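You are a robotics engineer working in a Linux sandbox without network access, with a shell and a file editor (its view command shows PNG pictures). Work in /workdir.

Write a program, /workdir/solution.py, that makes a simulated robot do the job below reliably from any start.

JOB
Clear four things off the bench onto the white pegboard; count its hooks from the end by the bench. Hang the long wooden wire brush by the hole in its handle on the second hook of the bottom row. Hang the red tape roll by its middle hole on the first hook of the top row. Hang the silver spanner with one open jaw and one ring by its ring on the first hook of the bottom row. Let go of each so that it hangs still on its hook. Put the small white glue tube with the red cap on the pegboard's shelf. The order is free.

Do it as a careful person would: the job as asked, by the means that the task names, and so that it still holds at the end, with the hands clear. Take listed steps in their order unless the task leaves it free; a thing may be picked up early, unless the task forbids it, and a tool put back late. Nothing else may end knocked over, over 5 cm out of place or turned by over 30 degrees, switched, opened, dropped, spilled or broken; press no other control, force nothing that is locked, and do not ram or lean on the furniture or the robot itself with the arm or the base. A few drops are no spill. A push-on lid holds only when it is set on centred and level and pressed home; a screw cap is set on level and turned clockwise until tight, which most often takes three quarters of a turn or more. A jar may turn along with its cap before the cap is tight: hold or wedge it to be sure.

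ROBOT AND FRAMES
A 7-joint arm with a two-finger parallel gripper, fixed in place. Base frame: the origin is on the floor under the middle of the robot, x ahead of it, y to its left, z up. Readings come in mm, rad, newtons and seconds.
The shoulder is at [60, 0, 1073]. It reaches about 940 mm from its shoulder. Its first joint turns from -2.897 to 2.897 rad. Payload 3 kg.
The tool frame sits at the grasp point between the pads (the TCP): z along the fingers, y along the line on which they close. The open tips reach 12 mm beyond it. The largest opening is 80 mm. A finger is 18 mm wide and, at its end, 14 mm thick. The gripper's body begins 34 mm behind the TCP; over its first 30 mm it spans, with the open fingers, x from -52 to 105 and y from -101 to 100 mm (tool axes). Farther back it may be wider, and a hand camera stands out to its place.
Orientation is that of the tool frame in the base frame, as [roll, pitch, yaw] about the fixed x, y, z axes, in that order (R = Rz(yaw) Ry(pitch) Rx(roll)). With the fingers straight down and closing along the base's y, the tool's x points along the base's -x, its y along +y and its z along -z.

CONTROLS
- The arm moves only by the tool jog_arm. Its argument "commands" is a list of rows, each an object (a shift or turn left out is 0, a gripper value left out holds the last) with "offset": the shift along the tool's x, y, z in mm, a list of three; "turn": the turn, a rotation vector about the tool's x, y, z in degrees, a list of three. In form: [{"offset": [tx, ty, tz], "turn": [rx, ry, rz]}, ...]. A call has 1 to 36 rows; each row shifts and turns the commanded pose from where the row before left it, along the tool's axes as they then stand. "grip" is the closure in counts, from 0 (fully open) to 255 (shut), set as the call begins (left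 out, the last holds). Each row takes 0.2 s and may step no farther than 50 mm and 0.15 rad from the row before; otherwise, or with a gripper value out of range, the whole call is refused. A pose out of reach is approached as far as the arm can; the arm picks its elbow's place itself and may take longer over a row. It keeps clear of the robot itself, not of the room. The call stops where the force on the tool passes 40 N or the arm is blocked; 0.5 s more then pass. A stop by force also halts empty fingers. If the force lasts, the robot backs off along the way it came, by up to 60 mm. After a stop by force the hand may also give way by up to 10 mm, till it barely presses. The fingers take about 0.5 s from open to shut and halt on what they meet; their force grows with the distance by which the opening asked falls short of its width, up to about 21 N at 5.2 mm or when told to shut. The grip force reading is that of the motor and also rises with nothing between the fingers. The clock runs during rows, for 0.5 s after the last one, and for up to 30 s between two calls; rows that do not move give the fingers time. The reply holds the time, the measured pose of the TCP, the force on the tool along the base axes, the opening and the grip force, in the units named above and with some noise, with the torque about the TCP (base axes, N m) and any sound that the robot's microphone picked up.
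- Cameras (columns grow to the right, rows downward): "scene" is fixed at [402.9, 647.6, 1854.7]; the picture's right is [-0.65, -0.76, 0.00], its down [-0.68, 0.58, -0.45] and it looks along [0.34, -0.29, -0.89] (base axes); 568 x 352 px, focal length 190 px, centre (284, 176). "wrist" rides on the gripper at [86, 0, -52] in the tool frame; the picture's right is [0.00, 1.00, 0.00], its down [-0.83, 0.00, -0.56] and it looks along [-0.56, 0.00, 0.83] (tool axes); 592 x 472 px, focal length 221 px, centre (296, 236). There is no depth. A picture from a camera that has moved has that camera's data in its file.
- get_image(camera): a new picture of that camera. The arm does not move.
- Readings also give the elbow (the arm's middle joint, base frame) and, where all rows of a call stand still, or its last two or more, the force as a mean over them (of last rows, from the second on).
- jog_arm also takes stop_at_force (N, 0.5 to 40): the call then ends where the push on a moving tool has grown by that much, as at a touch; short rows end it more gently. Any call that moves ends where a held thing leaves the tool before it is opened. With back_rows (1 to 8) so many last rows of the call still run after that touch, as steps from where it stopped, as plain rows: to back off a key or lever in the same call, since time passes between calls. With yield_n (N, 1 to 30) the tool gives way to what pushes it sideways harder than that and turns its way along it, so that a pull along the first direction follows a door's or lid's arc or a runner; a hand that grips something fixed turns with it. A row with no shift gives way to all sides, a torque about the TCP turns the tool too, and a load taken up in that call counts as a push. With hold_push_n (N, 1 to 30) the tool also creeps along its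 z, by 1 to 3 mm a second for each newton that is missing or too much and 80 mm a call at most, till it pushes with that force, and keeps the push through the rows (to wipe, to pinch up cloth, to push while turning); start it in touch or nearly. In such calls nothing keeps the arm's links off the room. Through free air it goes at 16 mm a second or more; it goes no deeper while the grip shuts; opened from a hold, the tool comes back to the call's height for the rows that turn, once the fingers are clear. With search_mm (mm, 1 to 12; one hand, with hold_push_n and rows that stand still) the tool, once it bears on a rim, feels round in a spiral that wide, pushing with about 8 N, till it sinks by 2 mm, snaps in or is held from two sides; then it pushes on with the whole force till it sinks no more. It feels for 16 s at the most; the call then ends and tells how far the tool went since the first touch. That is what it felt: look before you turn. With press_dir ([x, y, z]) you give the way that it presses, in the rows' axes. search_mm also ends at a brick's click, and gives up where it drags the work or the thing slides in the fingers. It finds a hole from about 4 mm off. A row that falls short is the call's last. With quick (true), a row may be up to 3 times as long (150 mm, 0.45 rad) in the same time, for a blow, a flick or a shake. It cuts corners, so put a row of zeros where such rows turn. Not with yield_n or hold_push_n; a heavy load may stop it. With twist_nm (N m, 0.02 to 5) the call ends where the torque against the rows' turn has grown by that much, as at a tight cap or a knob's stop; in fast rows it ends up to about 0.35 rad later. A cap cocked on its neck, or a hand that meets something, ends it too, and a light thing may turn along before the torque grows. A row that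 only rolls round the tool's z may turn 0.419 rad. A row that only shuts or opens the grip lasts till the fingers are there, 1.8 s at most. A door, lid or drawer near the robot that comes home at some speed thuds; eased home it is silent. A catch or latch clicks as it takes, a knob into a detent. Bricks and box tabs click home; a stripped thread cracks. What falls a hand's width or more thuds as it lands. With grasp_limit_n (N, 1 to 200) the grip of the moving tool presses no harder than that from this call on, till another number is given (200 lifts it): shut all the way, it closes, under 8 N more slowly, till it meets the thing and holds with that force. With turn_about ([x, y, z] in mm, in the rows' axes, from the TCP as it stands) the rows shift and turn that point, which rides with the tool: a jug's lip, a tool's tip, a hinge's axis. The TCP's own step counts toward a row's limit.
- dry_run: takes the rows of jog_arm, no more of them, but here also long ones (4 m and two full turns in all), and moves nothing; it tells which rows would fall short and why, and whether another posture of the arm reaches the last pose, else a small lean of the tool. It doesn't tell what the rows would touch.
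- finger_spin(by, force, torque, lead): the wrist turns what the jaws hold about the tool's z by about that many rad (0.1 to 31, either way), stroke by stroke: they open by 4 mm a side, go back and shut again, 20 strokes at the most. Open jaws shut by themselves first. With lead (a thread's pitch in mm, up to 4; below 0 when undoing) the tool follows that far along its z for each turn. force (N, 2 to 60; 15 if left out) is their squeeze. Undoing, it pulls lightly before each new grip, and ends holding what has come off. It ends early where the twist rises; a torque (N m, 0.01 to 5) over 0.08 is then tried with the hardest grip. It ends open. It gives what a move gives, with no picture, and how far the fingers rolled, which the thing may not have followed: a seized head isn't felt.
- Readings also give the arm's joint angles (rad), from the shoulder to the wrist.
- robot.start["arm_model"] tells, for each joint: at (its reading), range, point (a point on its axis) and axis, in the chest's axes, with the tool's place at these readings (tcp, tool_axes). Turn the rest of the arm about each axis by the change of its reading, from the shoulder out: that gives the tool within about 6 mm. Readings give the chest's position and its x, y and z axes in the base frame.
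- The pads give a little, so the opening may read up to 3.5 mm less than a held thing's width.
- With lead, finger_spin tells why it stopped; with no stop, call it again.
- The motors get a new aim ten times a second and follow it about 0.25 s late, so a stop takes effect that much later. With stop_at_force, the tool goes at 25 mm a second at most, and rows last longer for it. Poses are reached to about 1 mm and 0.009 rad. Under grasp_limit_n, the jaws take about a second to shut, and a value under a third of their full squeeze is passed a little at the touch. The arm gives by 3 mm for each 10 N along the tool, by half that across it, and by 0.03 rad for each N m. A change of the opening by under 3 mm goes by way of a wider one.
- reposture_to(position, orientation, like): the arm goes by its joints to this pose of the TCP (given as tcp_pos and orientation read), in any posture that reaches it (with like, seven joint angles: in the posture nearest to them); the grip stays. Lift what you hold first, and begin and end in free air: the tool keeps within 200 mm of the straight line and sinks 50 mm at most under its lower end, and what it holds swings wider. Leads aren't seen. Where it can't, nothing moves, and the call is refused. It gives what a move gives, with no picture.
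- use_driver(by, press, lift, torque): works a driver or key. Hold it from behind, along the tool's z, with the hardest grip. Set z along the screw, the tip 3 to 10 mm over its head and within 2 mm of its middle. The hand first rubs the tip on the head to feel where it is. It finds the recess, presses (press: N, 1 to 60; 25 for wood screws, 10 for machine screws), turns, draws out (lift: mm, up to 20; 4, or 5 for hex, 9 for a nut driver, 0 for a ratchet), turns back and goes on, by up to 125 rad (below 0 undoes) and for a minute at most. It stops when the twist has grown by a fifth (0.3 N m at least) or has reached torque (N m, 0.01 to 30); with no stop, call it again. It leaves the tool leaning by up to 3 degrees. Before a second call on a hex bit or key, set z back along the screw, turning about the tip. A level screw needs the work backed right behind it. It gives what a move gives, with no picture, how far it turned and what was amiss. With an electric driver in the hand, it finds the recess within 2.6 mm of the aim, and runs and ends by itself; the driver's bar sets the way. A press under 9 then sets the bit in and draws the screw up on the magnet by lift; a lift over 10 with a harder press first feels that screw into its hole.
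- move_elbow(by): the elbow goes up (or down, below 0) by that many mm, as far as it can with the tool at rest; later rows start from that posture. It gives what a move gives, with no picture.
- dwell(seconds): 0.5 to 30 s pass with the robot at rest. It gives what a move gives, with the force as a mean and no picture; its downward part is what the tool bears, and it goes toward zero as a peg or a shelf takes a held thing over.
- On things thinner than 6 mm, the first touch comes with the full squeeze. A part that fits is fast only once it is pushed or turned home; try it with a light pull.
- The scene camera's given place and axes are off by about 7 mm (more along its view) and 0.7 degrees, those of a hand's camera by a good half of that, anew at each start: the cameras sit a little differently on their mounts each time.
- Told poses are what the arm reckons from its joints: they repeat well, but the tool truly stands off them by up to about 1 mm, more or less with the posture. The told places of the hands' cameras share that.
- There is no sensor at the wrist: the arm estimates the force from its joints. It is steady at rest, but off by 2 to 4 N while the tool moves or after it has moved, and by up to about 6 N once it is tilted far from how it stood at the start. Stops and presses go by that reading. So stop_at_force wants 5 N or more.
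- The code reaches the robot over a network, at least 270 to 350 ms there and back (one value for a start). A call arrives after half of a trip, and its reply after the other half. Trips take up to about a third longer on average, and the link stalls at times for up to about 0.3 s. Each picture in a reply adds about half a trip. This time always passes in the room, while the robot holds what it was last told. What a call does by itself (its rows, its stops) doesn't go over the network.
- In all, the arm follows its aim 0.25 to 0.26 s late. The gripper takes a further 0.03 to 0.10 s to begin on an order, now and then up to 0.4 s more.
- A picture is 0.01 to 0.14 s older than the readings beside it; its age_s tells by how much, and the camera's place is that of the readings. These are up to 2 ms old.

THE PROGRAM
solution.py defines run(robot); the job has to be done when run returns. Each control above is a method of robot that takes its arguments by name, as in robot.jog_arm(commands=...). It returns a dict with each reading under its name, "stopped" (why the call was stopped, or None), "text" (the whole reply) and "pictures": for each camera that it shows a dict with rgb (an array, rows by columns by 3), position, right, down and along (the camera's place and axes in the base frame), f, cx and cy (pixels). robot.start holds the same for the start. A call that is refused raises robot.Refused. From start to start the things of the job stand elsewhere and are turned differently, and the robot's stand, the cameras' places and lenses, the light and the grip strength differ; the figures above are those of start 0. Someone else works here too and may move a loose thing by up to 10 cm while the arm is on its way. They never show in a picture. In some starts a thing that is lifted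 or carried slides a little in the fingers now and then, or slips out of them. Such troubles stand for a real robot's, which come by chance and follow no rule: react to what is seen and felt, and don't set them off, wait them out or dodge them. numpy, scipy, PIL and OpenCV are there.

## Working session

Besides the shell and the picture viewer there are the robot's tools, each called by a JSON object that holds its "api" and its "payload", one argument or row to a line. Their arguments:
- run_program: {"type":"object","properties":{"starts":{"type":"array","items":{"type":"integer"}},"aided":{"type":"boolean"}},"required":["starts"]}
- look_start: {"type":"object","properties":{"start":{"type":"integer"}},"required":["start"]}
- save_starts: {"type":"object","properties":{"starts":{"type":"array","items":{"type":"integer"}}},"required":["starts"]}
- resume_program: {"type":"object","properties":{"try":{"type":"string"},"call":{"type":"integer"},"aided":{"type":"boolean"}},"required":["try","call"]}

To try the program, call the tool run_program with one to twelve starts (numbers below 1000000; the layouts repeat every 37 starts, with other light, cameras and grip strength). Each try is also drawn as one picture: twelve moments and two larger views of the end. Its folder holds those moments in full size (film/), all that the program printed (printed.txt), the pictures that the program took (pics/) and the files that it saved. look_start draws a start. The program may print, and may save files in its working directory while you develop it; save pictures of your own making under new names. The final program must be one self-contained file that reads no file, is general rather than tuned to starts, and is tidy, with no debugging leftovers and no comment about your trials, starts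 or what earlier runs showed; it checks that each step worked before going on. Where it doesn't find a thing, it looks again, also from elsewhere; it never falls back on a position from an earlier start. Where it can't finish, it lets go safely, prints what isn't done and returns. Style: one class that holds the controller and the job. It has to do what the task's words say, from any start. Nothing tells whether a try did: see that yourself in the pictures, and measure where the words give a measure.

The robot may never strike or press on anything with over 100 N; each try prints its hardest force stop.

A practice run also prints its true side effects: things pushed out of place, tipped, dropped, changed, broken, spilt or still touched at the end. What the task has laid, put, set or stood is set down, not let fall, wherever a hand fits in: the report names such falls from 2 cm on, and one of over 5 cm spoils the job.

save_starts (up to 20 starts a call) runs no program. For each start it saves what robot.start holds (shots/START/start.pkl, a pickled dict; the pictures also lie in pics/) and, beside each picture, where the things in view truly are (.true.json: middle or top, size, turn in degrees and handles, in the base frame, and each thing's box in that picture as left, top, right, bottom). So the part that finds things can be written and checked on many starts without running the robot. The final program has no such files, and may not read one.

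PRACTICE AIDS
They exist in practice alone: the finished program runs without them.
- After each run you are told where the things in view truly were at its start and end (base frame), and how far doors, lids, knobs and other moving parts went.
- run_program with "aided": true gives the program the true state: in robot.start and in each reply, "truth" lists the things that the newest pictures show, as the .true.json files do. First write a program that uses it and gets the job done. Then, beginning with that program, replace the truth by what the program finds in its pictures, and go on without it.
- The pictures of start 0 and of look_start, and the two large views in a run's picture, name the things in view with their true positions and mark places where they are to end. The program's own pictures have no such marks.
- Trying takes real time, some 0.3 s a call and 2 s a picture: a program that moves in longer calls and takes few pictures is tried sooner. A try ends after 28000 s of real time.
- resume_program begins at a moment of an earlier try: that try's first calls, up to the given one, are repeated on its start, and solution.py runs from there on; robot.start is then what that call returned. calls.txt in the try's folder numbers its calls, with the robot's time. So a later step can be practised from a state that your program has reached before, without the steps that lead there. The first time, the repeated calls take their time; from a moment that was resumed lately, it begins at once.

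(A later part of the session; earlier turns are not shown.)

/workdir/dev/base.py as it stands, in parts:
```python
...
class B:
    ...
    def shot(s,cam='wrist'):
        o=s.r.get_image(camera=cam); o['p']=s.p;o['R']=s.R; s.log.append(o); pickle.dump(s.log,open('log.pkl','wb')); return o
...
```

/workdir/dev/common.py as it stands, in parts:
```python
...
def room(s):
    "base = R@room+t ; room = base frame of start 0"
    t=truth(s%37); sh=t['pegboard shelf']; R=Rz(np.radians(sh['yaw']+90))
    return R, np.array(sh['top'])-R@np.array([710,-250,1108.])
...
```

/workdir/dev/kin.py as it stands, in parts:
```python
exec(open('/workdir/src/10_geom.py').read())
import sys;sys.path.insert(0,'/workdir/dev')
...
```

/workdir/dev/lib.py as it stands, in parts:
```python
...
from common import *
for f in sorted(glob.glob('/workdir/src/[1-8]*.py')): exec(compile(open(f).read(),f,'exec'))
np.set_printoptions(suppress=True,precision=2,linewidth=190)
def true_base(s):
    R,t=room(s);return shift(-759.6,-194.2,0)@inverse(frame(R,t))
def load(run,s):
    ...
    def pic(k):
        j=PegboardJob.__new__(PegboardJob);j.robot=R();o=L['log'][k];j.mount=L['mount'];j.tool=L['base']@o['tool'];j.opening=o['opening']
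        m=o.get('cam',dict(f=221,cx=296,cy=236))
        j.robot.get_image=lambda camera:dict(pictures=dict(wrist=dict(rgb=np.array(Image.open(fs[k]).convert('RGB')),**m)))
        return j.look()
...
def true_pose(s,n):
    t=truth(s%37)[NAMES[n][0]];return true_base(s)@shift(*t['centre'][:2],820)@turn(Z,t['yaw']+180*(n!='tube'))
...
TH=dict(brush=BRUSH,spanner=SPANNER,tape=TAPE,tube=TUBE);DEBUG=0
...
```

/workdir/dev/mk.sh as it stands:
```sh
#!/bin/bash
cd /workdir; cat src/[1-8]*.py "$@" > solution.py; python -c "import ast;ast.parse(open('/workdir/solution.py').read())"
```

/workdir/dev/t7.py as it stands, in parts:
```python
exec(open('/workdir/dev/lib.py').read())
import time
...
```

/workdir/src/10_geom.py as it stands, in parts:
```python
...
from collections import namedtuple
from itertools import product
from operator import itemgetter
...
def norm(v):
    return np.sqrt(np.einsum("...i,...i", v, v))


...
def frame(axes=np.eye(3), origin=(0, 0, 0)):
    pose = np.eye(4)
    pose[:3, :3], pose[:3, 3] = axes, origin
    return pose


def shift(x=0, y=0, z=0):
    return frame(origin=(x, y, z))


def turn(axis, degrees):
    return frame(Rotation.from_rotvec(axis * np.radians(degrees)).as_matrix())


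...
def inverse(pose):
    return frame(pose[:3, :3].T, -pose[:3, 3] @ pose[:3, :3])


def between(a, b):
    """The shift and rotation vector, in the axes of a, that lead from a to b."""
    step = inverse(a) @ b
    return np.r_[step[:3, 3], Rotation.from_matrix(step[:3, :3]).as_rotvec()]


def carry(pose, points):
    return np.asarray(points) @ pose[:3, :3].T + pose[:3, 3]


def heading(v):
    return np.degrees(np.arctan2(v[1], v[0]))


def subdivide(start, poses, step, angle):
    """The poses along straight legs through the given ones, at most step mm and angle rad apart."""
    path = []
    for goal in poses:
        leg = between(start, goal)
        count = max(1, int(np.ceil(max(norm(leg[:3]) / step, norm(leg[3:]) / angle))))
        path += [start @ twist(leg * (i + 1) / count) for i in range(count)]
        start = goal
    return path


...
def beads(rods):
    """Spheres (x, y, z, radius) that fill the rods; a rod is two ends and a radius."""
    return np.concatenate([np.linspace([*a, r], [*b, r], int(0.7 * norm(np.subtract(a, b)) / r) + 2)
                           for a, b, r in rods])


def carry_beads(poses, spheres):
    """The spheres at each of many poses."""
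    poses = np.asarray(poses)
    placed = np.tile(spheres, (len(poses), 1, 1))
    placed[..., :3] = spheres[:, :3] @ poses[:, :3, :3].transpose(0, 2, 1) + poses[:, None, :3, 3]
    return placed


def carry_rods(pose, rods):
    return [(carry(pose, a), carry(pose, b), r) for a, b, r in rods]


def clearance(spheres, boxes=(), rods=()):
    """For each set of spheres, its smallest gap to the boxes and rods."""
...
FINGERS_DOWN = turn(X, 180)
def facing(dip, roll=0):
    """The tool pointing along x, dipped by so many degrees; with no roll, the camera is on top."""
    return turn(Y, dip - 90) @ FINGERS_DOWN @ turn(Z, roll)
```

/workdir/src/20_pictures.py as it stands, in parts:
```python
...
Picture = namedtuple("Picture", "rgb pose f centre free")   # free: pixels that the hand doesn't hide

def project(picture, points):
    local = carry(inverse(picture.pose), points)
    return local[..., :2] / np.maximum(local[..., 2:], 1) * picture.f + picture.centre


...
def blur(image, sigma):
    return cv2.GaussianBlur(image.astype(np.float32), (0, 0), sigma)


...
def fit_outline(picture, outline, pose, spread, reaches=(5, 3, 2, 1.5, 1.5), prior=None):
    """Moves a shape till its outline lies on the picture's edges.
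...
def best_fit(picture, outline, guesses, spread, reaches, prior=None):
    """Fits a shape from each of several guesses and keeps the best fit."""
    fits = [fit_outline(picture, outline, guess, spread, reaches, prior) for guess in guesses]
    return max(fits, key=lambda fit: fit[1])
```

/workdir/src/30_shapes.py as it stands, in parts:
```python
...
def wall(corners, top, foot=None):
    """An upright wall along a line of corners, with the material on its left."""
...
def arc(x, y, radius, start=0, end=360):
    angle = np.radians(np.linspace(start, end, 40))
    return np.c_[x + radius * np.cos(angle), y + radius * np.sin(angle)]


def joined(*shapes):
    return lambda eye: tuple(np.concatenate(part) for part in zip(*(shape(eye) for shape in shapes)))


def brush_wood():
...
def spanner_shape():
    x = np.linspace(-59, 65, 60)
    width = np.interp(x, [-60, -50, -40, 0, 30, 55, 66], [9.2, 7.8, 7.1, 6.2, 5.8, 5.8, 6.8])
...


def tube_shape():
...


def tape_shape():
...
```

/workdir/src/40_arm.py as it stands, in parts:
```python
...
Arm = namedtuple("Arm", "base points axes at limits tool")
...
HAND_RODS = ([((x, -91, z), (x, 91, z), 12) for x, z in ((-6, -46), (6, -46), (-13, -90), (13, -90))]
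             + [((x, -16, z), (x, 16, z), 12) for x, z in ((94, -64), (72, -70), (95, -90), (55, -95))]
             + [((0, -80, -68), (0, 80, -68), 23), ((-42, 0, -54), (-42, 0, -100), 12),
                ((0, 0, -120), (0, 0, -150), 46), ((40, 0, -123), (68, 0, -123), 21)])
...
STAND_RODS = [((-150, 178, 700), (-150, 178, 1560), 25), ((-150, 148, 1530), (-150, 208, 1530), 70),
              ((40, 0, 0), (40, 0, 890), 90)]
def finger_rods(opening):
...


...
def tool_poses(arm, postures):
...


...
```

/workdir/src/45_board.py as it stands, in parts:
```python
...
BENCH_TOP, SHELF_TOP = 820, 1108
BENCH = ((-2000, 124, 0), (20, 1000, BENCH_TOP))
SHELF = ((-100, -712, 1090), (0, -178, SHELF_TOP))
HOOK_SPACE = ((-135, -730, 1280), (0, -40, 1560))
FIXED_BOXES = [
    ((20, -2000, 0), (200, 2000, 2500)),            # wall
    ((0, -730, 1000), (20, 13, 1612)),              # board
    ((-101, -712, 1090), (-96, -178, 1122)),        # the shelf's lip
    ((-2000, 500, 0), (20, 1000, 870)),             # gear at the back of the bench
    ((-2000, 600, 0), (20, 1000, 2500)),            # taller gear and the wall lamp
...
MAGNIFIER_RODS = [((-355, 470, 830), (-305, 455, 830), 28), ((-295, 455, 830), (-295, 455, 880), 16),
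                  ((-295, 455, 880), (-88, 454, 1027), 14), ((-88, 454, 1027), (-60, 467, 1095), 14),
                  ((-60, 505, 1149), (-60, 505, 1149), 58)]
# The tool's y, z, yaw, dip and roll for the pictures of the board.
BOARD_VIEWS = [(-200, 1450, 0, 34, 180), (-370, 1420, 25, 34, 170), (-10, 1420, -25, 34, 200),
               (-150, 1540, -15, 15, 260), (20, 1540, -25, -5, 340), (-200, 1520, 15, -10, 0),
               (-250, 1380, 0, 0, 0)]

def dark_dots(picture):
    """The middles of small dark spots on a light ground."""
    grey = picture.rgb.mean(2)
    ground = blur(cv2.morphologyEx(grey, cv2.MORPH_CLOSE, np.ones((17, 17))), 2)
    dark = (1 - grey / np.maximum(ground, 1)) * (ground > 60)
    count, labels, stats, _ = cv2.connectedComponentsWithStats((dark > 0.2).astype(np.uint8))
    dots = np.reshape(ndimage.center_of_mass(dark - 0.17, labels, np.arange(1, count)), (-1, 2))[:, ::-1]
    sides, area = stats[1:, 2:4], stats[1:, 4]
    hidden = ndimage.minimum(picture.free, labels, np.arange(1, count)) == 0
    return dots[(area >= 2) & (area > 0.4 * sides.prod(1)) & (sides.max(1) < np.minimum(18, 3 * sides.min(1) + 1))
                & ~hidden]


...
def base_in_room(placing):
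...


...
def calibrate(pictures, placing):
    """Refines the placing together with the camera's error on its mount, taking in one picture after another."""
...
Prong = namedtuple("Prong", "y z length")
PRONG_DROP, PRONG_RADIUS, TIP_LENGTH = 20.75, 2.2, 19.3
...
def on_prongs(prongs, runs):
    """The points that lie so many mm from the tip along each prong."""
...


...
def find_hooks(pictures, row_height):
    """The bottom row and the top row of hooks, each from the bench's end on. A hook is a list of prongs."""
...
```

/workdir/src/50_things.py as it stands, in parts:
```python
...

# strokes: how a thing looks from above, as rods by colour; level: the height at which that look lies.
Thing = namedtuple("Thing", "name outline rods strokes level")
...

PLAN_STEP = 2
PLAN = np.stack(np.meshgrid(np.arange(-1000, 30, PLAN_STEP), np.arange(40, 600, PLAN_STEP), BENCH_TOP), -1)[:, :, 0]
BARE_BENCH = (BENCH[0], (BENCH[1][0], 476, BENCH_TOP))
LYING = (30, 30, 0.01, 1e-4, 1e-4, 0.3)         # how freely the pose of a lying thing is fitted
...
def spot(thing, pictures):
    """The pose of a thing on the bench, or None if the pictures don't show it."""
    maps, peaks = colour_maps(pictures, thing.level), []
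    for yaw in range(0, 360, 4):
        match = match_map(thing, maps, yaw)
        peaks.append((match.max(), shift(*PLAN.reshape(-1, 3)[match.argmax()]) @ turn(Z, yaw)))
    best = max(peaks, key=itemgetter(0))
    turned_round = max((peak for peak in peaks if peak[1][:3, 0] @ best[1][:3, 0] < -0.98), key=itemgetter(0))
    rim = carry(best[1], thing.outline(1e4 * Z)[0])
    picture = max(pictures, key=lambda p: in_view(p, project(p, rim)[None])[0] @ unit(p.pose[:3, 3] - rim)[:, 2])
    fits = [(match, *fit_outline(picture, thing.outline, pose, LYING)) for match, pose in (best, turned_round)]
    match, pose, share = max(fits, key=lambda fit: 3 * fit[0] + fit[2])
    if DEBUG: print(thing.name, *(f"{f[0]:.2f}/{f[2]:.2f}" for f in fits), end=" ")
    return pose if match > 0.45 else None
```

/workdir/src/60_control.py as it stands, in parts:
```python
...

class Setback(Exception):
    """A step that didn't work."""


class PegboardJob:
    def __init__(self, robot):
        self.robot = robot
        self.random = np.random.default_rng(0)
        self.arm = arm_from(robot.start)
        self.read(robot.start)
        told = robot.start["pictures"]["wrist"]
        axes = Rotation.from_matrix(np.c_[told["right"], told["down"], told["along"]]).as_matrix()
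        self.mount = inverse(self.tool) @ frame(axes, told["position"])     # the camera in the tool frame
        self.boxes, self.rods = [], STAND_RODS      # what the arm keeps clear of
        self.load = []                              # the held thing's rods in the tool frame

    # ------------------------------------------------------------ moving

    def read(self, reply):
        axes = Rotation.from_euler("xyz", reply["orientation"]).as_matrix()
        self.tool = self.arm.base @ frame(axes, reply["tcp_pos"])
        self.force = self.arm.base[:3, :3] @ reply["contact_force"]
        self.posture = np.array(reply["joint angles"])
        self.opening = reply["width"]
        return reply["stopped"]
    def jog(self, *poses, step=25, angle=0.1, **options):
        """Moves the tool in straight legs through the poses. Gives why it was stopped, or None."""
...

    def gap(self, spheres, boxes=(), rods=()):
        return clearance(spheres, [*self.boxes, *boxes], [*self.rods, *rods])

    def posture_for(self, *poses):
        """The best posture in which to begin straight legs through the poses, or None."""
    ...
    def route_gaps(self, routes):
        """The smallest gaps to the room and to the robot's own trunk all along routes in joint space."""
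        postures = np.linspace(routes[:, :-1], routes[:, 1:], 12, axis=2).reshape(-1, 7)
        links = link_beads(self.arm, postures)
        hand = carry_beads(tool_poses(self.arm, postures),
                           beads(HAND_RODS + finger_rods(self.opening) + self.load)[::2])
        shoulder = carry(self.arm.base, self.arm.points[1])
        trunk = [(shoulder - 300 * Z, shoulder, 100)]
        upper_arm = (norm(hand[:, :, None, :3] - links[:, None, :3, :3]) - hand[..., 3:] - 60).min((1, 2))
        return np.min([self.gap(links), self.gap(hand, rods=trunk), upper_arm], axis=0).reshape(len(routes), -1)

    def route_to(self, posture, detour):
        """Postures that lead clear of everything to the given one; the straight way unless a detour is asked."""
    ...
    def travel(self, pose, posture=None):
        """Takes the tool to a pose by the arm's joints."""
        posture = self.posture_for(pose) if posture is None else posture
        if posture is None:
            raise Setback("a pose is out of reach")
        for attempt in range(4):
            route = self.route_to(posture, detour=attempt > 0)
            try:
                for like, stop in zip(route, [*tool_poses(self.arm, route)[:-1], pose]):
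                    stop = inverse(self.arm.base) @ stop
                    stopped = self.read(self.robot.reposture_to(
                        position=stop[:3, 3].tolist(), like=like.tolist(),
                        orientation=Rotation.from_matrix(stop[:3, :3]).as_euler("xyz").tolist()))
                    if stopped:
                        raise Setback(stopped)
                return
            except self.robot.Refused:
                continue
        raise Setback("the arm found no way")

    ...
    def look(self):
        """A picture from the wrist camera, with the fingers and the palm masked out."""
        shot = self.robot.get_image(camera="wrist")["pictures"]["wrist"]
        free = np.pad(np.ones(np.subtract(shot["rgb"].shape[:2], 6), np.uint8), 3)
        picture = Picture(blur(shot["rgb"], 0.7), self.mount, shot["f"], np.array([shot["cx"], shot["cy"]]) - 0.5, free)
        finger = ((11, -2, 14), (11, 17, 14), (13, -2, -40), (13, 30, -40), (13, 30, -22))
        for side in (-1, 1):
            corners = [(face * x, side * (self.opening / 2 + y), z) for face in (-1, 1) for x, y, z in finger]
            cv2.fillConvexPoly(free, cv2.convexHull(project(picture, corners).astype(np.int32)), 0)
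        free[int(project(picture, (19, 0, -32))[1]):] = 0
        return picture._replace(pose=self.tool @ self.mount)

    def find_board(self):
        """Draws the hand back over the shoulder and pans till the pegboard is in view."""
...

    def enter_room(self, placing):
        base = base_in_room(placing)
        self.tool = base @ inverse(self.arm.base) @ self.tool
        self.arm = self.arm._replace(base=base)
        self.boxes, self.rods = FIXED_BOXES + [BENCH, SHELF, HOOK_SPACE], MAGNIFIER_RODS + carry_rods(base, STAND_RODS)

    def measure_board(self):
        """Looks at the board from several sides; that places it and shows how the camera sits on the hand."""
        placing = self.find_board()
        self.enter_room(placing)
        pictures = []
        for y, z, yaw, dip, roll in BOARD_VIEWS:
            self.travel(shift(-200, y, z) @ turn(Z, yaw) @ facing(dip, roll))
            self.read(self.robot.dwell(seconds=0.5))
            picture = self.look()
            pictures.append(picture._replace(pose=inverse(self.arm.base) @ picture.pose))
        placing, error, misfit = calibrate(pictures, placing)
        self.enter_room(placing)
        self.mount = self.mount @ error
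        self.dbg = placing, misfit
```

```bash
cd /workdir && python - <<'E'
s=open('src/50_things.py').read()
i=s.index('# strokes:');j=s.index('PLAN_STEP = 2')
s=s[:i]+'''# rods: the room that it takes up; strokes: its look from above, by colour; level: the height of that look;
# width: its size between the fingers; tips: how far over the bench the fingertips take it;
# hole: the frame of its hole, z through it; grips: the grips that suit its place on the board, best first.
Thing = namedtuple("Thing", "name outline rods strokes level width tips hole grips")
# x: where along the thing; yaw: 0 has the camera towards its hole or cap; lean: above 0 lifts the camera;
# skew: how far the closing fingers have to swing the thing round.
Grip = namedtuple("Grip", "x yaw lean skew", defaults=[0])

BRUSH = Thing(
    "wire brush", joined(brush_wood(), wall(arc(123.6, 0, 4.25, 360, 0), 40)),
    rods=[((-118, 0, 19), (-15, 0, 19), 19), ((-15, 0, 29), (124, 0, 31), 12)],
    strokes={"pale": [((-120, 0), (-12, 0), 14), ((-12, 0), (70, 0), 9), ((70, 0), (124, 0), 11)]},
    level=33, width=30, tips=12, hole=shift(123.6, 0, 33) @ FINGERS_DOWN,
    grips=[Grip(-33, 0, lean) for lean in (0, 8, -6)])
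SPANNER = Thing(
    "spanner", spanner_shape(),
    rods=[((-65, 0, 0), (80, 0, 1), 8), ((-72, 0, -3), (-72, 0, -3), 16)],
    strokes={"grey": [((-62, 0), (64, 0), 6)] + [stroke for y in (-1, 1) for stroke in (
        ((-80, 10 * y), (-56, 5 * y), 4), ((70, 7 * y), (82, 7 * y), 2))]},
    level=5, width=12, tips=0, hole=shift(75.6, 0, 4.5) @ FINGERS_DOWN,
    grips=[Grip(x, 0, lean) for lean in (0, -10, 10) for x in (-5, 12, -22)])
TAPE = Thing(
    "tape roll", tape_shape(),
    rods=[((0, 0, 0), (0, 0, 0), 31)],
    strokes={"red": [(a, b, 3) for a, b in zip(arc(0, 0, 24), arc(0, 0, 24)[1:])]},
    level=16, width=55, tips=2, hole=shift(0, 0, 9) @ FINGERS_DOWN,
    grips=[Grip(0, yaw, lean) for lean in (0, -15, 15) for yaw in range(0, 360, 30)])
TUBE = Thing(
    "glue tube", tube_shape(),
    rods=[((-26, 0, 0), (27, 0, 9), 11)],
    strokes={"grey": [((-26, 0), (12, 0), 9)], "red": [((28, 0), (29, 0), 7)]},
    level=8, width=19, tips=1.5, hole=None,
    grips=[Grip(9, yaw, lean) for lean in (-15, -25) for yaw in (0, 180)])

'''+s[j:]
s=s.replace('''    fits = [(match, *fit_outline(picture, thing.outline, pose, LYING)) for match, pose in (best, turned_round)]
''','''    fits = [(match, *best_fit(picture, thing.outline, [pose @ shift(x) for x in (0, -8, 8)], LYING, (4, 3, 2, 1.5, 1.5)))
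            for match, pose in (best, turned_round)]
''').replace("match > 0.45","match > 0.5")
s+='''

def grip_pose(thing, grip):
    """The tool in the thing's frame."""
    lean = np.radians(grip.lean)
    height = thing.tips + 12.3 * np.cos(lean) + 9 * abs(np.sin(lean))
    return shift(grip.x, 0, height) @ turn(Z, grip.yaw + grip.skew) @ FINGERS_DOWN @ turn(Y, grip.lean)


def grip_opening(thing, grip):
    skew = np.radians(abs(grip.skew))
    return min(80, thing.width / np.cos(skew) + 18 * np.tan(skew) + 18)


# A way lists the poses of a thing from free air to just over its place on the board.

def threading_way(thing, prong, past_bend, steepest, flattest, roll):
    """The hole slides down the prong's tip, tilts round the bend and goes on along the shank."""
    way = []
    for run in (-24, -10, -3, 5, 12, 15, 17, 19, 21, 23, 26, TIP_LENGTH + past_bend):
        before, here, after = on_prongs(prong, [run - 7, run, run + 7])
        dip = np.clip(-heading((after - before)[::2]), flattest, steepest)
        way.append(shift(*(before + 2 * here + after) / 4) @ facing(dip, roll) @ inverse(thing.hole))
    return [shift(-70) @ way[0]] + way


def ways_to_board(thing, prong, held):
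    """The ways that a thing can take to its place, best first."""
    if thing is BRUSH:
        return [threading_way(thing, prong, 12, 62, 22, roll) for roll in (0, -12, 12, -25)]
    if thing is SPANNER:
        return [threading_way(thing, prong, 16, 45, dip, roll) for dip, roll in ((4, 0), (12, 0), (20, 0), (20, -15))]
    if thing is TAPE:
        tip = on_prongs(prong, [0])[0]
        square = inverse(thing.hole) @ turn(Z, -heading(held[0]))
        return [[shift(*tip) @ shift(x, 0, z) @ facing(0, roll) @ square
                 for x, z in ((-90, -9), (-25, -9), (2, -9), (22, -18), (31, -28))] for roll in (0, 180, 90, -90)]
    return [[shift(x - 54, -450, SHELF_TOP + z) @ turn(Z, yaw) for x, z in ((-130, 70), (0, 45), (0, 8))]
            for yaw in (0, 180)]
'''
open('src/50_things.py','w').write(s)

s=open('src/10_geom.py').read()
s=s.replace('''def subdivide(''','''def roll_pitch_yaw(pose):
    yaw = heading(pose[:3, 0])
    rest = turn(Z, -yaw) @ pose
    return np.radians([-heading(rest[1, 1:]), -heading(rest[::2, 0]), yaw])


def subdivide(''')
open('src/10_geom.py','w').write(s)

s=open('src/45_board.py').read()
s=s.replace("HOOK_SPACE = ((-135, -730, 1280), (0, -40, 1560))\n","HOOK_SPACE = ((-135, -730, 1280), (0, -40, 1560))\n")
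s=s.replace('''    ((-101, -712''','''    ((-135, -730, 1490), (0, -430, 1560)),          # far hooks, top row
    ((-135, -730, 1285), (0, -570, 1350)),          # far hooks, bottom row
    ((-101, -712''')
i=s.index('BOARD_VIEWS = ');j=s.index('def dark_dots')
s=s[:i]+'''BOARD_VIEWS = [(-200, 1470, 0, 30, 180), (-370, 1440, 30, 28, 170), (-10, 1420, -25, 34, 200),
               (-140, 1480, -25, 12, 265), (20, 1520, -25, 0, 345), (-190, 1530, 5, -5, 0),
               (-230, 1380, 0, 0, 0), (0, 1370, -20, 5, 0)]


'''+s[j:]
open('src/45_board.py','w').write(s)

s=open('src/60_control.py').read()
i=s.index('        told = robot.start');j=s.index('    # ------------------------------------------------------------ moving')
s=s[:i]+'''        self.mount = inverse(self.tool) @ told_pose(robot.start["pictures"]["wrist"])
        self.mount_error = np.eye(4)                # the wrist camera's true pose in its told one
        self.boxes, self.rods = [], []              # the furniture
        self.prongs = {}                            # by thing: the prong that it belongs on
        self.lying = {}                             # by thing: its pose on the bench
        self.placed = {}                            # by thing: its pose on the board
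        self.thing, self.held = None, None          # what the fingers hold, and its pose in the tool frame

'''+s[j:]
s=s.replace('''    def gap(self, spheres, boxes=(), rods=()):
        return clearance(spheres, [*self.boxes, *boxes], [*self.rods, *rods])
''','''    def move(self, *poses, **options):
        """A jog that has to arrive."""
        stopped = self.jog(*poses, **options)
        if stopped or norm(between(self.tool, poses[-1])[:3]) > 8:
            raise Setback(stopped or "the arm fell short")

    def set_opening(self, opening):
        grip = int(np.clip(round(255 * (1 - opening / 80)), 0, 255))
        self.read(self.robot.jog_arm(commands=[{"offset": [0, 0, 0]}] * 4, grip=grip))

    def gap(self, spheres, rods=(), but=None):
        """The gaps between sets of spheres and the room. For the hand at work on a thing, name it as but:
        that leaves out the thing and what it may rest on."""
        boxes = self.boxes + ([] if but else [BENCH, SHELF])
        things = [rod for name, pose in {**self.lying, **self.placed}.items() if THINGS[name] is not but
                  for rod in carry_rods(pose, THINGS[name].rods)]
        return clearance(spheres, boxes, [*self.rods, *things, *rods])

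    def hand_gap(self, thing, opening, *poses):
        """The smallest gap that the hand has on straight legs through the poses while at work on a thing."""
        poses = [poses[0], *subdivide(poses[0], poses[1:], 15, 0.15)]
        body, fingers = (carry_beads(poses, beads(rods)) for rods in (HAND_RODS, finger_rods(opening)))
        return min(self.gap(np.hstack([body, fingers]), but=thing).min(), clearance(body, [BENCH, SHELF]).min())
''')
s=s.replace('''        hand = carry_beads(tool_poses(self.arm, postures),
                           beads(HAND_RODS + finger_rods(self.opening) + self.load)[::2])
''','''        load = carry_rods(self.held, self.thing.rods) if self.thing else []
        hand = carry_beads(tool_poses(self.arm, postures), beads(HAND_RODS + finger_rods(self.opening) + load))
''')
i=s.index('        for attempt in range(4):');j=s.index('            except self.robot.Refused')
s=s[:i]+'''        for attempt in range(5):
            route = [self.posture, *self.route_to(posture, detour=attempt > 0)]
            route = np.concatenate([np.linspace(a, b, int(norm(b - a) / 1.5) + 2)[1:] for a, b in zip(route, route[1:])])
            try:
                for like, stop in zip(route, inverse(self.arm.base) @ [*tool_poses(self.arm, route)[:-1], pose]):
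                    stopped = self.read(self.robot.reposture_to(
                        position=stop[:3, 3].tolist(), orientation=roll_pitch_yaw(stop).tolist(), like=like.tolist()))
                    if stopped:
                        raise Setback(stopped)
                return
'''+s[j:]
s=s.replace('''        picture = Picture(blur(shot["rgb"], 0.7), self.mount, shot["f"], np.array([shot["cx"], shot["cy"]]) - 0.5, free)
''','''        picture = Picture(blur(shot["rgb"], 0.7), self.mount @ self.mount_error, shot["f"],
                          np.array([shot["cx"], shot["cy"]]) - 0.5, free)
''').replace('''        return picture._replace(pose=self.tool @ self.mount)
''','''        self.tool = self.arm.base @ told_pose(shot) @ inverse(self.mount)
        return picture._replace(pose=self.tool @ picture.pose)
''')
s=s[:s.index('    def enter_room')]+'''    def enter_room(self, placing):
        base = base_in_room(placing)
        self.tool = base @ inverse(self.arm.base) @ self.tool
        self.arm = self.arm._replace(base=base)
        self.boxes, self.rods = FIXED_BOXES + [HOOK_SPACE], MAGNIFIER_RODS + carry_rods(base, STAND_RODS)

    def measure_board(self):
        """Looks at the board from several sides: that places it, calibrates the camera and shows the hooks."""
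        placing, pictures = self.find_board(), []
        for aside in (0, 50, -50):
            self.enter_room(placing)
            for y, z, yaw, dip, roll in BOARD_VIEWS:
                with suppress(Setback):
                    self.travel(shift(-190, y + aside, z) @ turn(Z, yaw) @ facing(dip, roll))
                    picture = self.look()
                    pictures.append(picture._replace(pose=inverse(self.arm.base) @ picture.pose))
            placing, error, misfit = calibrate(pictures, placing)
            self.enter_room(placing)
            bottom, top = find_hooks([p._replace(pose=self.arm.base @ p.pose @ error) for p in pictures], placing[3])
            if DEBUG: print("board", placing, between(np.eye(4), error), misfit, np.array(sum(bottom + top, [])).ravel())
            if misfit < 0.5 and len(bottom) >= 2 and top:
                self.mount_error, self.boxes = error, FIXED_BOXES
                self.prongs = {SPANNER.name: bottom[0][0], BRUSH.name: bottom[1][0], TAPE.name: top[0][0]}
                for prong in sum(bottom + top, []):
                    tip, bend, root = on_prongs(prong, [0, TIP_LENGTH, TIP_LENGTH + prong.length])
                    self.rods += [(tip, bend, PRONG_RADIUS), (bend, root, PRONG_RADIUS)]
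                return
        raise Setback("the hooks could not be made out")

    def survey(self, things):
        """Finds the things on the bench; looks from more places for those that don't show."""
        self.lying = {}
        for views in BENCH_VIEWS:
            pictures = []
            for x, y, yaw in views:
                with suppress(Setback):
                    self.travel(shift(x, y, BENCH_TOP + 290) @ turn(Z, yaw) @ FINGERS_DOWN)
                    pictures.append(self.look())
            found = {thing.name: spot(thing, pictures) for thing in things if thing.name not in self.lying}
            self.lying.update({name: pose for name, pose in found.items() if pose is not None})
            if len(self.lying) == len(things):
                return
'''
open('src/60_control.py','w').write(s)

s=open('src/20_pictures.py').read()
s=s.replace('''def project(''','''def told_pose(shot):
    return frame(Rotation.from_matrix(np.c_[shot["right"], shot["down"], shot["along"]]).as_matrix(), shot["position"])


def project(''',1)
open('src/20_pictures.py','w').write(s)
s=open('src/50_things.py').read()
s=s.replace('''PLAN_STEP = 2
''','''THINGS = {thing.name: thing for thing in (TUBE, TAPE, SPANNER, BRUSH)}

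# The tool's x, y and yaw for the pictures of the bench, and for a second look.
BENCH_VIEWS = [[(-190, 250, -90), (-410, 250, -90), (-630, 250, -90)],
               [(-780, 330, -70), (-530, 330, -110), (-330, 260, -150), (-170, 160, -110)]]
PLAN_STEP = 2
''')
open('src/50_things.py','w').write(s)
E
cat > src/70_job.py <<'E'

    # ------------------------------------------------------------ picking up

    def grip_posture(self, thing, place, grip):
        """The posture from which the hand can go down to a grip on a thing that lies at a place, or None."""
        pose = place @ grip_pose(thing, grip)
        if self.hand_gap(thing, grip_opening(thing, grip), HOVER @ pose, pose) < 4:
            return None
        return self.posture_for(HOVER @ pose, pose)

    def plan_way(self, thing, held):
        """A way to the board that is open to a thing held like that, and the posture to begin it in; or None."""
        for way in ways_to_board(thing, self.prongs.get(thing.name), held):
            poses = way @ inverse(held)
            if self.hand_gap(thing, thing.width + 16, *poses) > 2:
                posture = self.posture_for(*poses, shift(z=-10) @ poses[-1])
                if posture is not None:
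                    return way, posture
        return None

    def final_grip(self, thing, place):
        """A grip in which a thing can be taken from a place and brought to the board, or None."""
        def crampedness(grip):
            return max(0, 15 - self.hand_gap(thing, grip_opening(thing, grip), place @ grip_pose(thing, grip))) // 6

        for grip in sorted(thing.grips, key=crampedness):
            if (self.grip_posture(thing, place, grip) is not None
                    and self.plan_way(thing, inverse(grip_pose(thing, grip)))):
                return grip
        return None

    def plan_slide(self, thing):
        """For a thing that lies awkwardly: any grip on it, and a better place to slide it to; or None."""
        place, body = self.lying[thing.name], beads(thing.rods)
        grips = [Grip(thing.grips[0].x + x * body[:, 0].max(), yaw, lean, skew) for x, yaw, lean, skew in product(
            (0, -0.25, 0.25, -0.45, 0.55), {grip.yaw for grip in thing.grips} | {180}, (0, -15, -28, 20, 35),
            (0, -25, 25, -42, 42, -55, 55) if thing is not TAPE else (0,))]
        grips.sort(key=lambda grip: abs(grip.x - thing.grips[0].x) / 3 + abs(grip.lean) / 2 + abs(grip.skew))
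        spots = [(shift(x - place[0, 3], y - place[1, 3]) @ place @ turn(Z, yaw), abs(yaw))
                 for x, y, yaw in product(range(-640, -150, 60), range(190, 400, 50), range(-120, 121, 30))]
        spots.sort(key=lambda spot: norm((spot[0] - place)[:3, 3]) + spot[1])
        spots = (goal for goal, _ in spots if self.gap(carry_beads([goal], body), but=thing)[0] > 25
                 and carry(goal, body[:, :3])[:, 1].min() > BENCH[0][1])
        goals = list(islice((goal for goal in spots if all(
            self.final_grip(thing, goal @ turn(Z, slack)) for slack in (-12, 12))), 6))
        for grip in islice((grip for grip in grips if self.grip_posture(thing, place, grip) is not None), 12):
            swung = place @ grip_pose(thing, grip) @ inverse(grip_pose(thing, grip._replace(skew=0)))
            for goal in goals:
                gaps = self.gap(carry_beads([place, *subdivide(place, [swung, goal], 15, 0.1)], body), but=thing)
                start, end = np.array([swung, goal]) @ grip_pose(thing, grip._replace(skew=0))
                if gaps.min() < min(4, gaps[0] - 1) or self.hand_gap(thing, thing.width, start, end, HOVER @ end) < 3:
                    continue
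                posture = self.posture_for(HOVER @ start, start, end, HOVER @ end)
                if posture is not None:
                    return grip, posture, goal
        return None

    def take(self, thing, grip, posture):
        """Goes over a thing, sees that it still lies there, and shuts the fingers on it."""
        place = self.lying[thing.name]
        self.set_opening(grip_opening(thing, grip))
        self.travel(HOVER @ place @ grip_pose(thing, grip), posture)
        seen = spot(thing, [self.look()])
        if seen is None:
            raise Setback(f"the {thing.name} is not where it was")
        if thing is TAPE:
            seen = frame(place[:3, :3], seen[:3, 3])
        self.lying[thing.name], pose, change = seen, seen @ grip_pose(thing, grip), between(place, seen)
        if DEBUG: print("take", grip, change, posture)
        if (norm(change[:3]) > 25 or norm(change[3:]) > 0.2
                or self.hand_gap(thing, self.opening, self.tool, pose) < 1):
            raise Setback(f"the {thing.name} lies otherwise than it did")
        self.move(shift(z=thing.level + 12) @ pose, step=15)
        if thing.tips:
            self.jog(pose, step=4, stop_at_force=9)
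        else:
            self.jog(shift(z=-4) @ pose, step=1.5, stop_at_force=7)
        if DEBUG: print("down", between(pose, self.tool), self.force)
        if self.tool[2, 3] > pose[2, 3] + 3:
            self.jog(HOVER @ pose)
            raise Setback(f"the fingers met something on their way down to the {thing.name}")
        self.set_opening(0)
        if DEBUG: print("shut", self.opening)
        if abs(self.opening - thing.width) > 6 + abs(grip.skew) / 10:
            self.set_opening(grip_opening(thing, grip))
            self.jog(HOVER @ pose)
            raise Setback(f"the fingers missed the {thing.name}")
        del self.lying[thing.name]
        self.thing = thing
        self.held = inverse(shift(z=self.tool[2, 3] - pose[2, 3]) @ grip_pose(thing, grip._replace(skew=0)))

    def let_go(self):
        self.set_opening(self.opening + 16)
        self.thing = None

    def slide(self, thing, grip, posture, goal):
        self.take(thing, grip, posture)
        end = goal @ inverse(self.held)
        self.move(shift(z=4) @ self.tool, shift(z=4) @ end, step=10, angle=0.08)
        self.jog(shift(z=-3) @ end, step=1.5, stop_at_force=7)
        self.let_go()
        self.move(HOVER @ end, step=15)

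    # ------------------------------------------------------------ hanging up

    def check_hold(self, searching=False):
        """Sees how the thing sits in the fingers now."""
        if self.opening < self.thing.width / 2:
            raise Setback(f"the {self.thing.name} slipped out of the fingers")
        picture = self.look()
        picture = picture._replace(pose=inverse(self.tool) @ picture.pose)
        slips = product((0, -10, 10), (0, 8), (0, -12, 12)) if searching else [(0, 0, 0)]
        held, share = best_fit(picture, self.thing.outline, [shift(x, 0, z) @ turn(Y, tilt) @ self.held for x, z, tilt in slips],
                               (10, 1, 10, 0.03, 0.3, 0.03), (12, 8, 5, 3, 2, 1.5, 1.5), self.held)
        if DEBUG: print("hold", between(self.held, held), round(share, 2), self.opening, self.force, self.posture)
        if share > 0.45:
            self.held = held
        elif not searching:
            self.check_hold(searching=True)

    def deliver(self, thing):
        """Brings the held thing to its place on the board and lets go once it bears there."""
        way, posture = self.plan_way(thing, self.held)
        self.travel(way[0] @ inverse(self.held), posture)
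        self.check_hold(searching=True)
        self.move(way[1] @ inverse(self.held), step=12)
        for pose in way[1:]:
            self.check_hold()
            self.move(pose @ inverse(self.held), step=4, angle=0.04)
        self.check_hold()
        down = -Z if thing in (TUBE, TAPE) else -way[-1][:3, 0]
        start = self.tool
        stopped = self.jog(shift(*14 * down) @ self.tool, step=1, stop_at_force=6)
        if DEBUG: print("touch", stopped, between(start, self.tool), self.force)
        self.check_hold()
        self.placed[thing.name] = self.tool @ self.held
        self.let_go()
        self.move(self.tool @ shift(z=-35), shift(-90) @ self.tool @ shift(z=-35), step=10)
        self.look()

    def run(self):
        self.measure_board()
        for _ in range(10):
            left = [thing for thing in THINGS.values() if thing.name not in self.placed]
            if not left:
                break
            try:
                self.survey(left)
                thing = left[0]
                place = self.lying[thing.name]
                grip = self.final_grip(thing, place)
                if grip is None:
                    self.slide(thing, *self.plan_slide(thing))
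                    continue
                self.take(thing, grip, self.grip_posture(thing, place, grip))
                self.move(HOVER @ self.tool, step=12)
                self.deliver(thing)
            except Setback as setback:
                print(setback)
                self.let_go()
E
sed -i 's/^from itertools import product/from contextlib import suppress\nfrom itertools import islice, product/' src/10_geom.py
python - <<'E'
s=open('/workdir/src/60_control.py').read()
s=s.replace('class Setback(','HOVER = shift(z=90)\n\n\nclass Setback(')
open('/workdir/src/60_control.py','w').write(s)
s=open('/workdir/src/70_job.py').read()
s=s.replace("thing in (TUBE, TAPE)","thing is TUBE or thing is TAPE")
open('/workdir/src/70_job.py','w').write(s)
E
cat >> dev/lib.py <<'E'
def offline(s):
    class R: pass
    r=R();r.start=start(s);j=PegboardJob(r);B=true_base(s);j.enter_room([B[0,3],B[1,3],heading(B[:3,0])]);j.boxes=FIXED_BOXES
    P=[Prong(-65.1,1297,50.3),Prong(-87.3,1297,50.3),Prong(-330.2,1297,75.6),Prong(-76.2,1500.2,85.5),Prong(-254,1500.2,85.5)]
    j.prongs={SPANNER.name:P[0],BRUSH.name:P[2],TAPE.name:P[3]}
    for p in P:
        a,b,c=on_prongs(p,[0,TIP_LENGTH,TIP_LENGTH+p.length]);j.rods+=[(a,b,2.2),(b,c,2.2)]
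    j.lying={TH[n].name:true_pose(s,n) for n in TH}
    return j
E
cat > dev/t9.py <<'E'
exec(open('/workdir/dev/lib.py').read())
import time
for s in eval(sys.argv[1]):
    j=offline(s);o=f'{s:2}';t=time.time()
    for n in ('tube','tape','spanner','brush'):
        th=TH[n];g=j.final_grip(th,j.lying[th.name])
        if g:
            h=inverse(grip_pose(th,g));w=j.plan_way(th,h)
            k=[np.allclose(a[-1],w[0][-1]) for a in ways_to_board(th,j.prongs.get(th.name),h)].index(True) if w else None
            o+=f' | {g.x:3} {g.yaw:3} {g.lean:3} w{k}'
        else:
            r=j.plan_slide(th);o+=f' | SLIDE {np.round(r[0])} {between(j.lying[th.name],r[2])[[0,1,5]].round(1)}' if r else ' | NONE'
        del j.lying[th.name]
    print(o,round(time.time()-t),flush=True)
E
export OMP_NUM_THREADS=1 OPENBLAS_NUM_THREADS=1; (python dev/t9.py 'range(0,37,2)' > v/o1 2>&1 & python dev/t9.py 'range(1,37,2)' > v/o2 2>&1; wait); sort -n v/o1 v/o2
```

```text
    def grip_posture(self, thing, place, grip):
    def grip_posture(self, thing, place, grip):
    exec(open('/workdir/dev/lib.py').read())
    exec(open('/workdir/dev/lib.py').read())
    ~~~~^^^^^^^^^^^^^^^^^^^^^^^^^^^^^^^^^^^^
    ~~~~^^^^^^^^^^^^^^^^^^^^^^^^^^^^^^^^^^^^
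  File "/workdir/dev/t9.py", line 1, in <module>
  File "/workdir/dev/t9.py", line 1, in <module>
  File "/workdir/src/70_job.py", line 4
  File "/workdir/src/70_job.py", line 4
  File "<string>", line 3, in <module>
  File "<string>", line 3, in <module>
IndentationError: unexpected indent
IndentationError: unexpected indent
Traceback (most recent call last):
Traceback (most recent call last):
```

```bash
cd /workdir && python - <<'E'
s=open('dev/lib.py').read()
s=s.replace("for f in sorted(glob.glob('/workdir/src/[1-8]*.py')): exec(compile(open(f).read(),f,'exec'))",
"_src=''.join(open(f).read() for f in sorted(glob.glob('/workdir/src/[1-8]*.py')));open('/workdir/v/all.py','w').write(_src);exec(compile(_src,'/workdir/v/all.py','exec'))")
s="import os;os.environ['OMP_NUM_THREADS']=os.environ['OPENBLAS_NUM_THREADS']='1'\n"+s
open('dev/lib.py','w').write(s)
E
(python dev/t9.py 'range(0,37,2)' > v/o1 2>&1 & python dev/t9.py 'range(1,37,2)' > v/o2 2>&1; wait); sort -n v/o1 v/o2
```

```text
 0 |   9   0 -15 w1 |   0  30   0 w0 |  -5   0   0 w0 | -33   0   0 w0 2
 1 |   9   0 -15 w1 |   0 120   0 w0 |  -5   0   0 w0 | -33   0   0 w0 1
 2 | SLIDE [ -3. 180. -15.   0.] [  2.5 -30.9   0. ] |   0 240   0 w0 | SLIDE [-41. 180. -15.   0.] [-61.9  -8.2   0. ] | -33   0   0 w0 7
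 3 |   9   0 -15 w1 |   0 180 -15 w0 |  -5   0   0 w0 | -33   0   0 w0 2
 4 |   9   0 -15 w1 |   0 210 -15 w0 |  -5   0   0 w0 | -33   0   0 w0 2
 5 |   9   0 -15 w1 |   0   0   0 w0 | NONE | -33   0   0 w0 6
 6 |   9   0 -15 w1 |   0   0   0 w0 | NONE | -33   0   0 w0 6
 7 |   9   0 -15 w1 |   0   0 -15 w0 | SLIDE [-25. 180. -15.   0.] [-101.4   48.     0. ] | -33   0   0 w0 4
 8 |   9   0 -15 w1 |   0   0   0 w0 |  -5   0   0 w0 | -33   0   0 w0 1
 9 |   9   0 -15 w1 |   0   0   0 w0 | SLIDE [ 39.   0. -28.   0.] [99.3 35.4  0. ] | -33   0   0 w0 5
10 |   9   0 -15 w1 |   0 180   0 w0 |  -5   0   0 w0 | -33   0   0 w0 1
11 |   9   0 -15 w1 |   0   0   0 w0 |  12   0 -10 w0 | -33   0   0 w0 1
12 |   9   0 -15 w1 |   0   0   0 w0 | SLIDE [-25.   0.  35.   0.] [-21.1  31.1   0. ] | -33   0   0 w0 6
13 |   9   0 -15 w1 |   0   0   0 w0 | -22   0  10 w0 | -33   0   0 w0 1
14 |   9   0 -25 w1 |   0   0   0 w0 |  -5   0   0 w0 | -33   0   0 w0 1
15 |   9   0 -15 w1 |   0  60   0 w0 | -22   0  10 w0 | -33   0   0 w0 2
16 |   9   0 -15 w1 |   0   0   0 w0 |  -5   0   0 w0 | -33   0   0 w0 2
17 |   9   0 -15 w1 |   0  60 -15 w0 |  -5   0   0 w0 | -33   0   0 w0 2
18 |   9   0 -15 w1 |   0   0   0 w0 | -22   0   0 w0 | -33   0   0 w0 2
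19 |   9   0 -15 w1 |   0 120 -15 w0 |  -5   0   0 w0 | -33   0   0 w0 2
20 |   9   0 -15 w1 |   0   0   0 w0 | SLIDE [ -5.   0. -28.   0.] [83.5 -7.3 -0.5] | -33   0   0 w0 6
21 |   9 180 -15 w0 |   0 210   0 w0 |  -5   0   0 w0 | -33   0   0 w0 1
22 |   9   0 -15 w1 |   0   0   0 w0 |  -5   0   0 w0 | -33   0   0 w0 2
23 |   9   0 -15 w1 |   0  30   0 w0 | SLIDE [-5.  0. 20.  0.] [-66.7 -43.2   0. ] | -33   0   0 w0 5
24 |   9   0 -15 w1 |   0   0   0 w0 | NONE | -33   0   0 w0 5
25 |   9 180 -15 w0 |   0   0   0 w0 |  -5   0   0 w0 | -33   0   0 w0 2
26 |   9   0 -15 w1 | SLIDE [  0. 120. -28.   0.] [47.8 12.3  0. ] |  -5   0   0 w0 | -33   0   0 w0 5
27 |   9   0 -15 w1 |   0 210   0 w0 |  -5   0   0 w0 | -33   0   0 w0 1
28 |   9   0 -15 w1 |   0   0   0 w0 |  12   0 -10 w0 | -33   0   0 w0 2
29 |   9   0 -15 w1 |   0   0 -15 w0 | SLIDE [-41.   0. -15.   0.] [-36.4 -81.2   0. ] | -33   0   0 w0 5
30 |   9   0 -15 w1 |   0   0   0 w0 |  -5   0   0 w0 | -33   0   0 w0 2
31 |   9 180 -15 w0 |   0  30   0 w0 | SLIDE [-25.   0.  20.   0.] [-23.5  97.6   0. ] | -33   0   0 w0 4
32 |   9   0 -15 w1 |   0   0   0 w0 |  -5   0   0 w0 | -33   0   0 w0 1
33 |   9   0 -15 w1 |   0  90   0 w0 | SLIDE [ -5. 180.  20.   0.] [ 73.6 -43.3   0. ] | -33   0   0 w0 5
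34 |   9   0 -15 w1 |   0 150 -15 w0 |  12   0 -10 w0 | -33   0   0 w0 1
35 |   9   0 -15 w1 |   0   0   0 w0 | SLIDE [39.  0.  0. 25.] [24.  36.1  0.5] | -33   0   0 w0 5
36 |   9   0 -15 w1 |   0   0   0 w0 |  -5   0   0 w0 | -33   0   0 w0 1
```

```bash
cd /workdir && cat > dev/tail.py <<'E'


np.set_printoptions(suppress=True,precision=2,linewidth=190)
import pickle,io,traceback,builtins
DEBUG=1
_out=io.StringIO()
def print(*a,**k): builtins.print(*a,file=_out,**k)
class Spy:
    def __init__(s,r): s.r=r;s.start=r.start;s.Refused=r.Refused;s.n=0;s.last={};s.t=0
    def __getattr__(s,name):
        def f(**k):
            s.n+=1
            try: o=getattr(s.r,name)(**k)
            except s.Refused as e: print(f'[{s.n}] refused',name,e);raise
            s.last=o;s.t=o.get('time_s',s.t)
            if o.get('stopped') and 'as much as' not in o['stopped']: print(f'[{s.n}] !! STOP',name,o['stopped'])
            for l in o['text'].split('\n'):
                if 'sound' in l or 'heard' in l: print(f'[{s.n}] !!',l)
            return o
        return f
class Dev(PegboardJob):
    log=[]
    def look(s):
        p=super().look();s.log.append(dict(tool=inverse(s.arm.base)@s.tool,q=s.posture,opening=s.opening,held=s.held,thing=s.thing and s.thing.name,truth=s.robot.last.get('truth'),call=s.robot.n,why=traceback.extract_stack()[-2].name))
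        print(f'<{len(s.log)-1}@{s.robot.n}>',end=' ');return p
def run(robot):
    j=Dev(Spy(robot))
    try: j.run()
    except Exception: print('!!',traceback.format_exc()[-600:])
    pickle.dump(dict(log=j.log,mount=j.mount@j.mount_error,base=j.arm.base,placed=j.placed,prongs={k:tuple(v) for k,v in j.prongs.items()}),open('log.pkl','wb'))
    open('out.txt','w').write(_out.getvalue())
E
python - <<'E'
s=open('/workdir/dev/lib.py').read()
s=s.replace("j.mount=L['mount'];j.tool=L['base']@o['tool'];","j.mount=L['mount'];j.mount_error=np.eye(4);j.arm=Arm(L['base'],0,0,0,0,0);C=o['tool']@L['mount'];")
s=s.replace("m=o.get('cam',dict(f=221,cx=296,cy=236))","m=dict(f=221,cx=296,cy=236,right=C[:3,0],down=C[:3,1],along=C[:3,2],position=C[:3,3])")
open('/workdir/dev/lib.py','w').write(s)
E
dev/mk.sh dev/tail.py
```

```text
(no output)
```

{"api": "run_program", "payload": {
  "starts": [0],
  "aided": true
}}

```text
start 0: the program ran to its end; ended at 482 s after 259 calls; force stops 0; side effects: none; picture: runs/013_start0/film.png
truly, at the start (base frame, mm): wire brush middle [77.0, 452.0, 840.0], turned 63.0 degrees; bottom second pegboard hook top [709.0, -136.0, 1303.0], turned -90.0 degrees; insulating tape roll middle [438.0, 548.0, 829.0], turned -101.0 degrees; top left pegboard hook top [703.0, 118.0, 1507.0], turned -90.0 degrees; spanner middle [662.0, 496.0, 824.0], turned -72.0 degrees; bottom left pegboard hook top [726.0, 118.0, 1302.0], turned -90.0 degrees; glue tube middle [220.0, 580.0, 826.0], turned -80.0 degrees; pegboard shelf top [710.0, -250.0, 1108.0], turned -90.0 degrees
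truly, at the end (base frame, mm): wire brush middle [77.0, 452.0, 840.0], turned 63.0 degrees; bottom second pegboard hook top [709.0, -136.0, 1303.0], turned -90.0 degrees; insulating tape roll middle [696.0, 118.0, 1489.0], turned -93.0 degrees; top left pegboard hook top [703.0, 118.0, 1507.0], turned -90.0 degrees; spanner middle [723.0, 129.0, 1220.0], turned -167.0 degrees; bottom left pegboard hook top [726.0, 118.0, 1302.0], turned -90.0 degrees; glue tube middle [713.0, -254.0, 1114.0], turned -177.0 degrees; pegboard shelf top [710.0, -250.0, 1108.0], turned -90.0 degrees; throttle connector middle [185.0, 706.0, 825.0], turned 22.0 degrees; wire name flag middle [171.0, 743.0, 827.0], turned 23.0 degrees; charge connector middle [213.0, 738.0, 826.0], turned 45.0 degrees; black throttle wire middle [153.0, 763.0, 833.0]; red throttle wire middle [154.0, 765.0, 835.0]; yellow throttle wire middle [156.0, 766.0, 836.0]; black charge wire middle [174.0, 765.0, 829.0]; blue lock wire middle [177.0, 770.0, 833.0]
truly, parts that move: magnifier lens turns from 0 (shut) to 55 (open) degrees: 0 at the start, 0 to 0 on the way, 0 at the end
```

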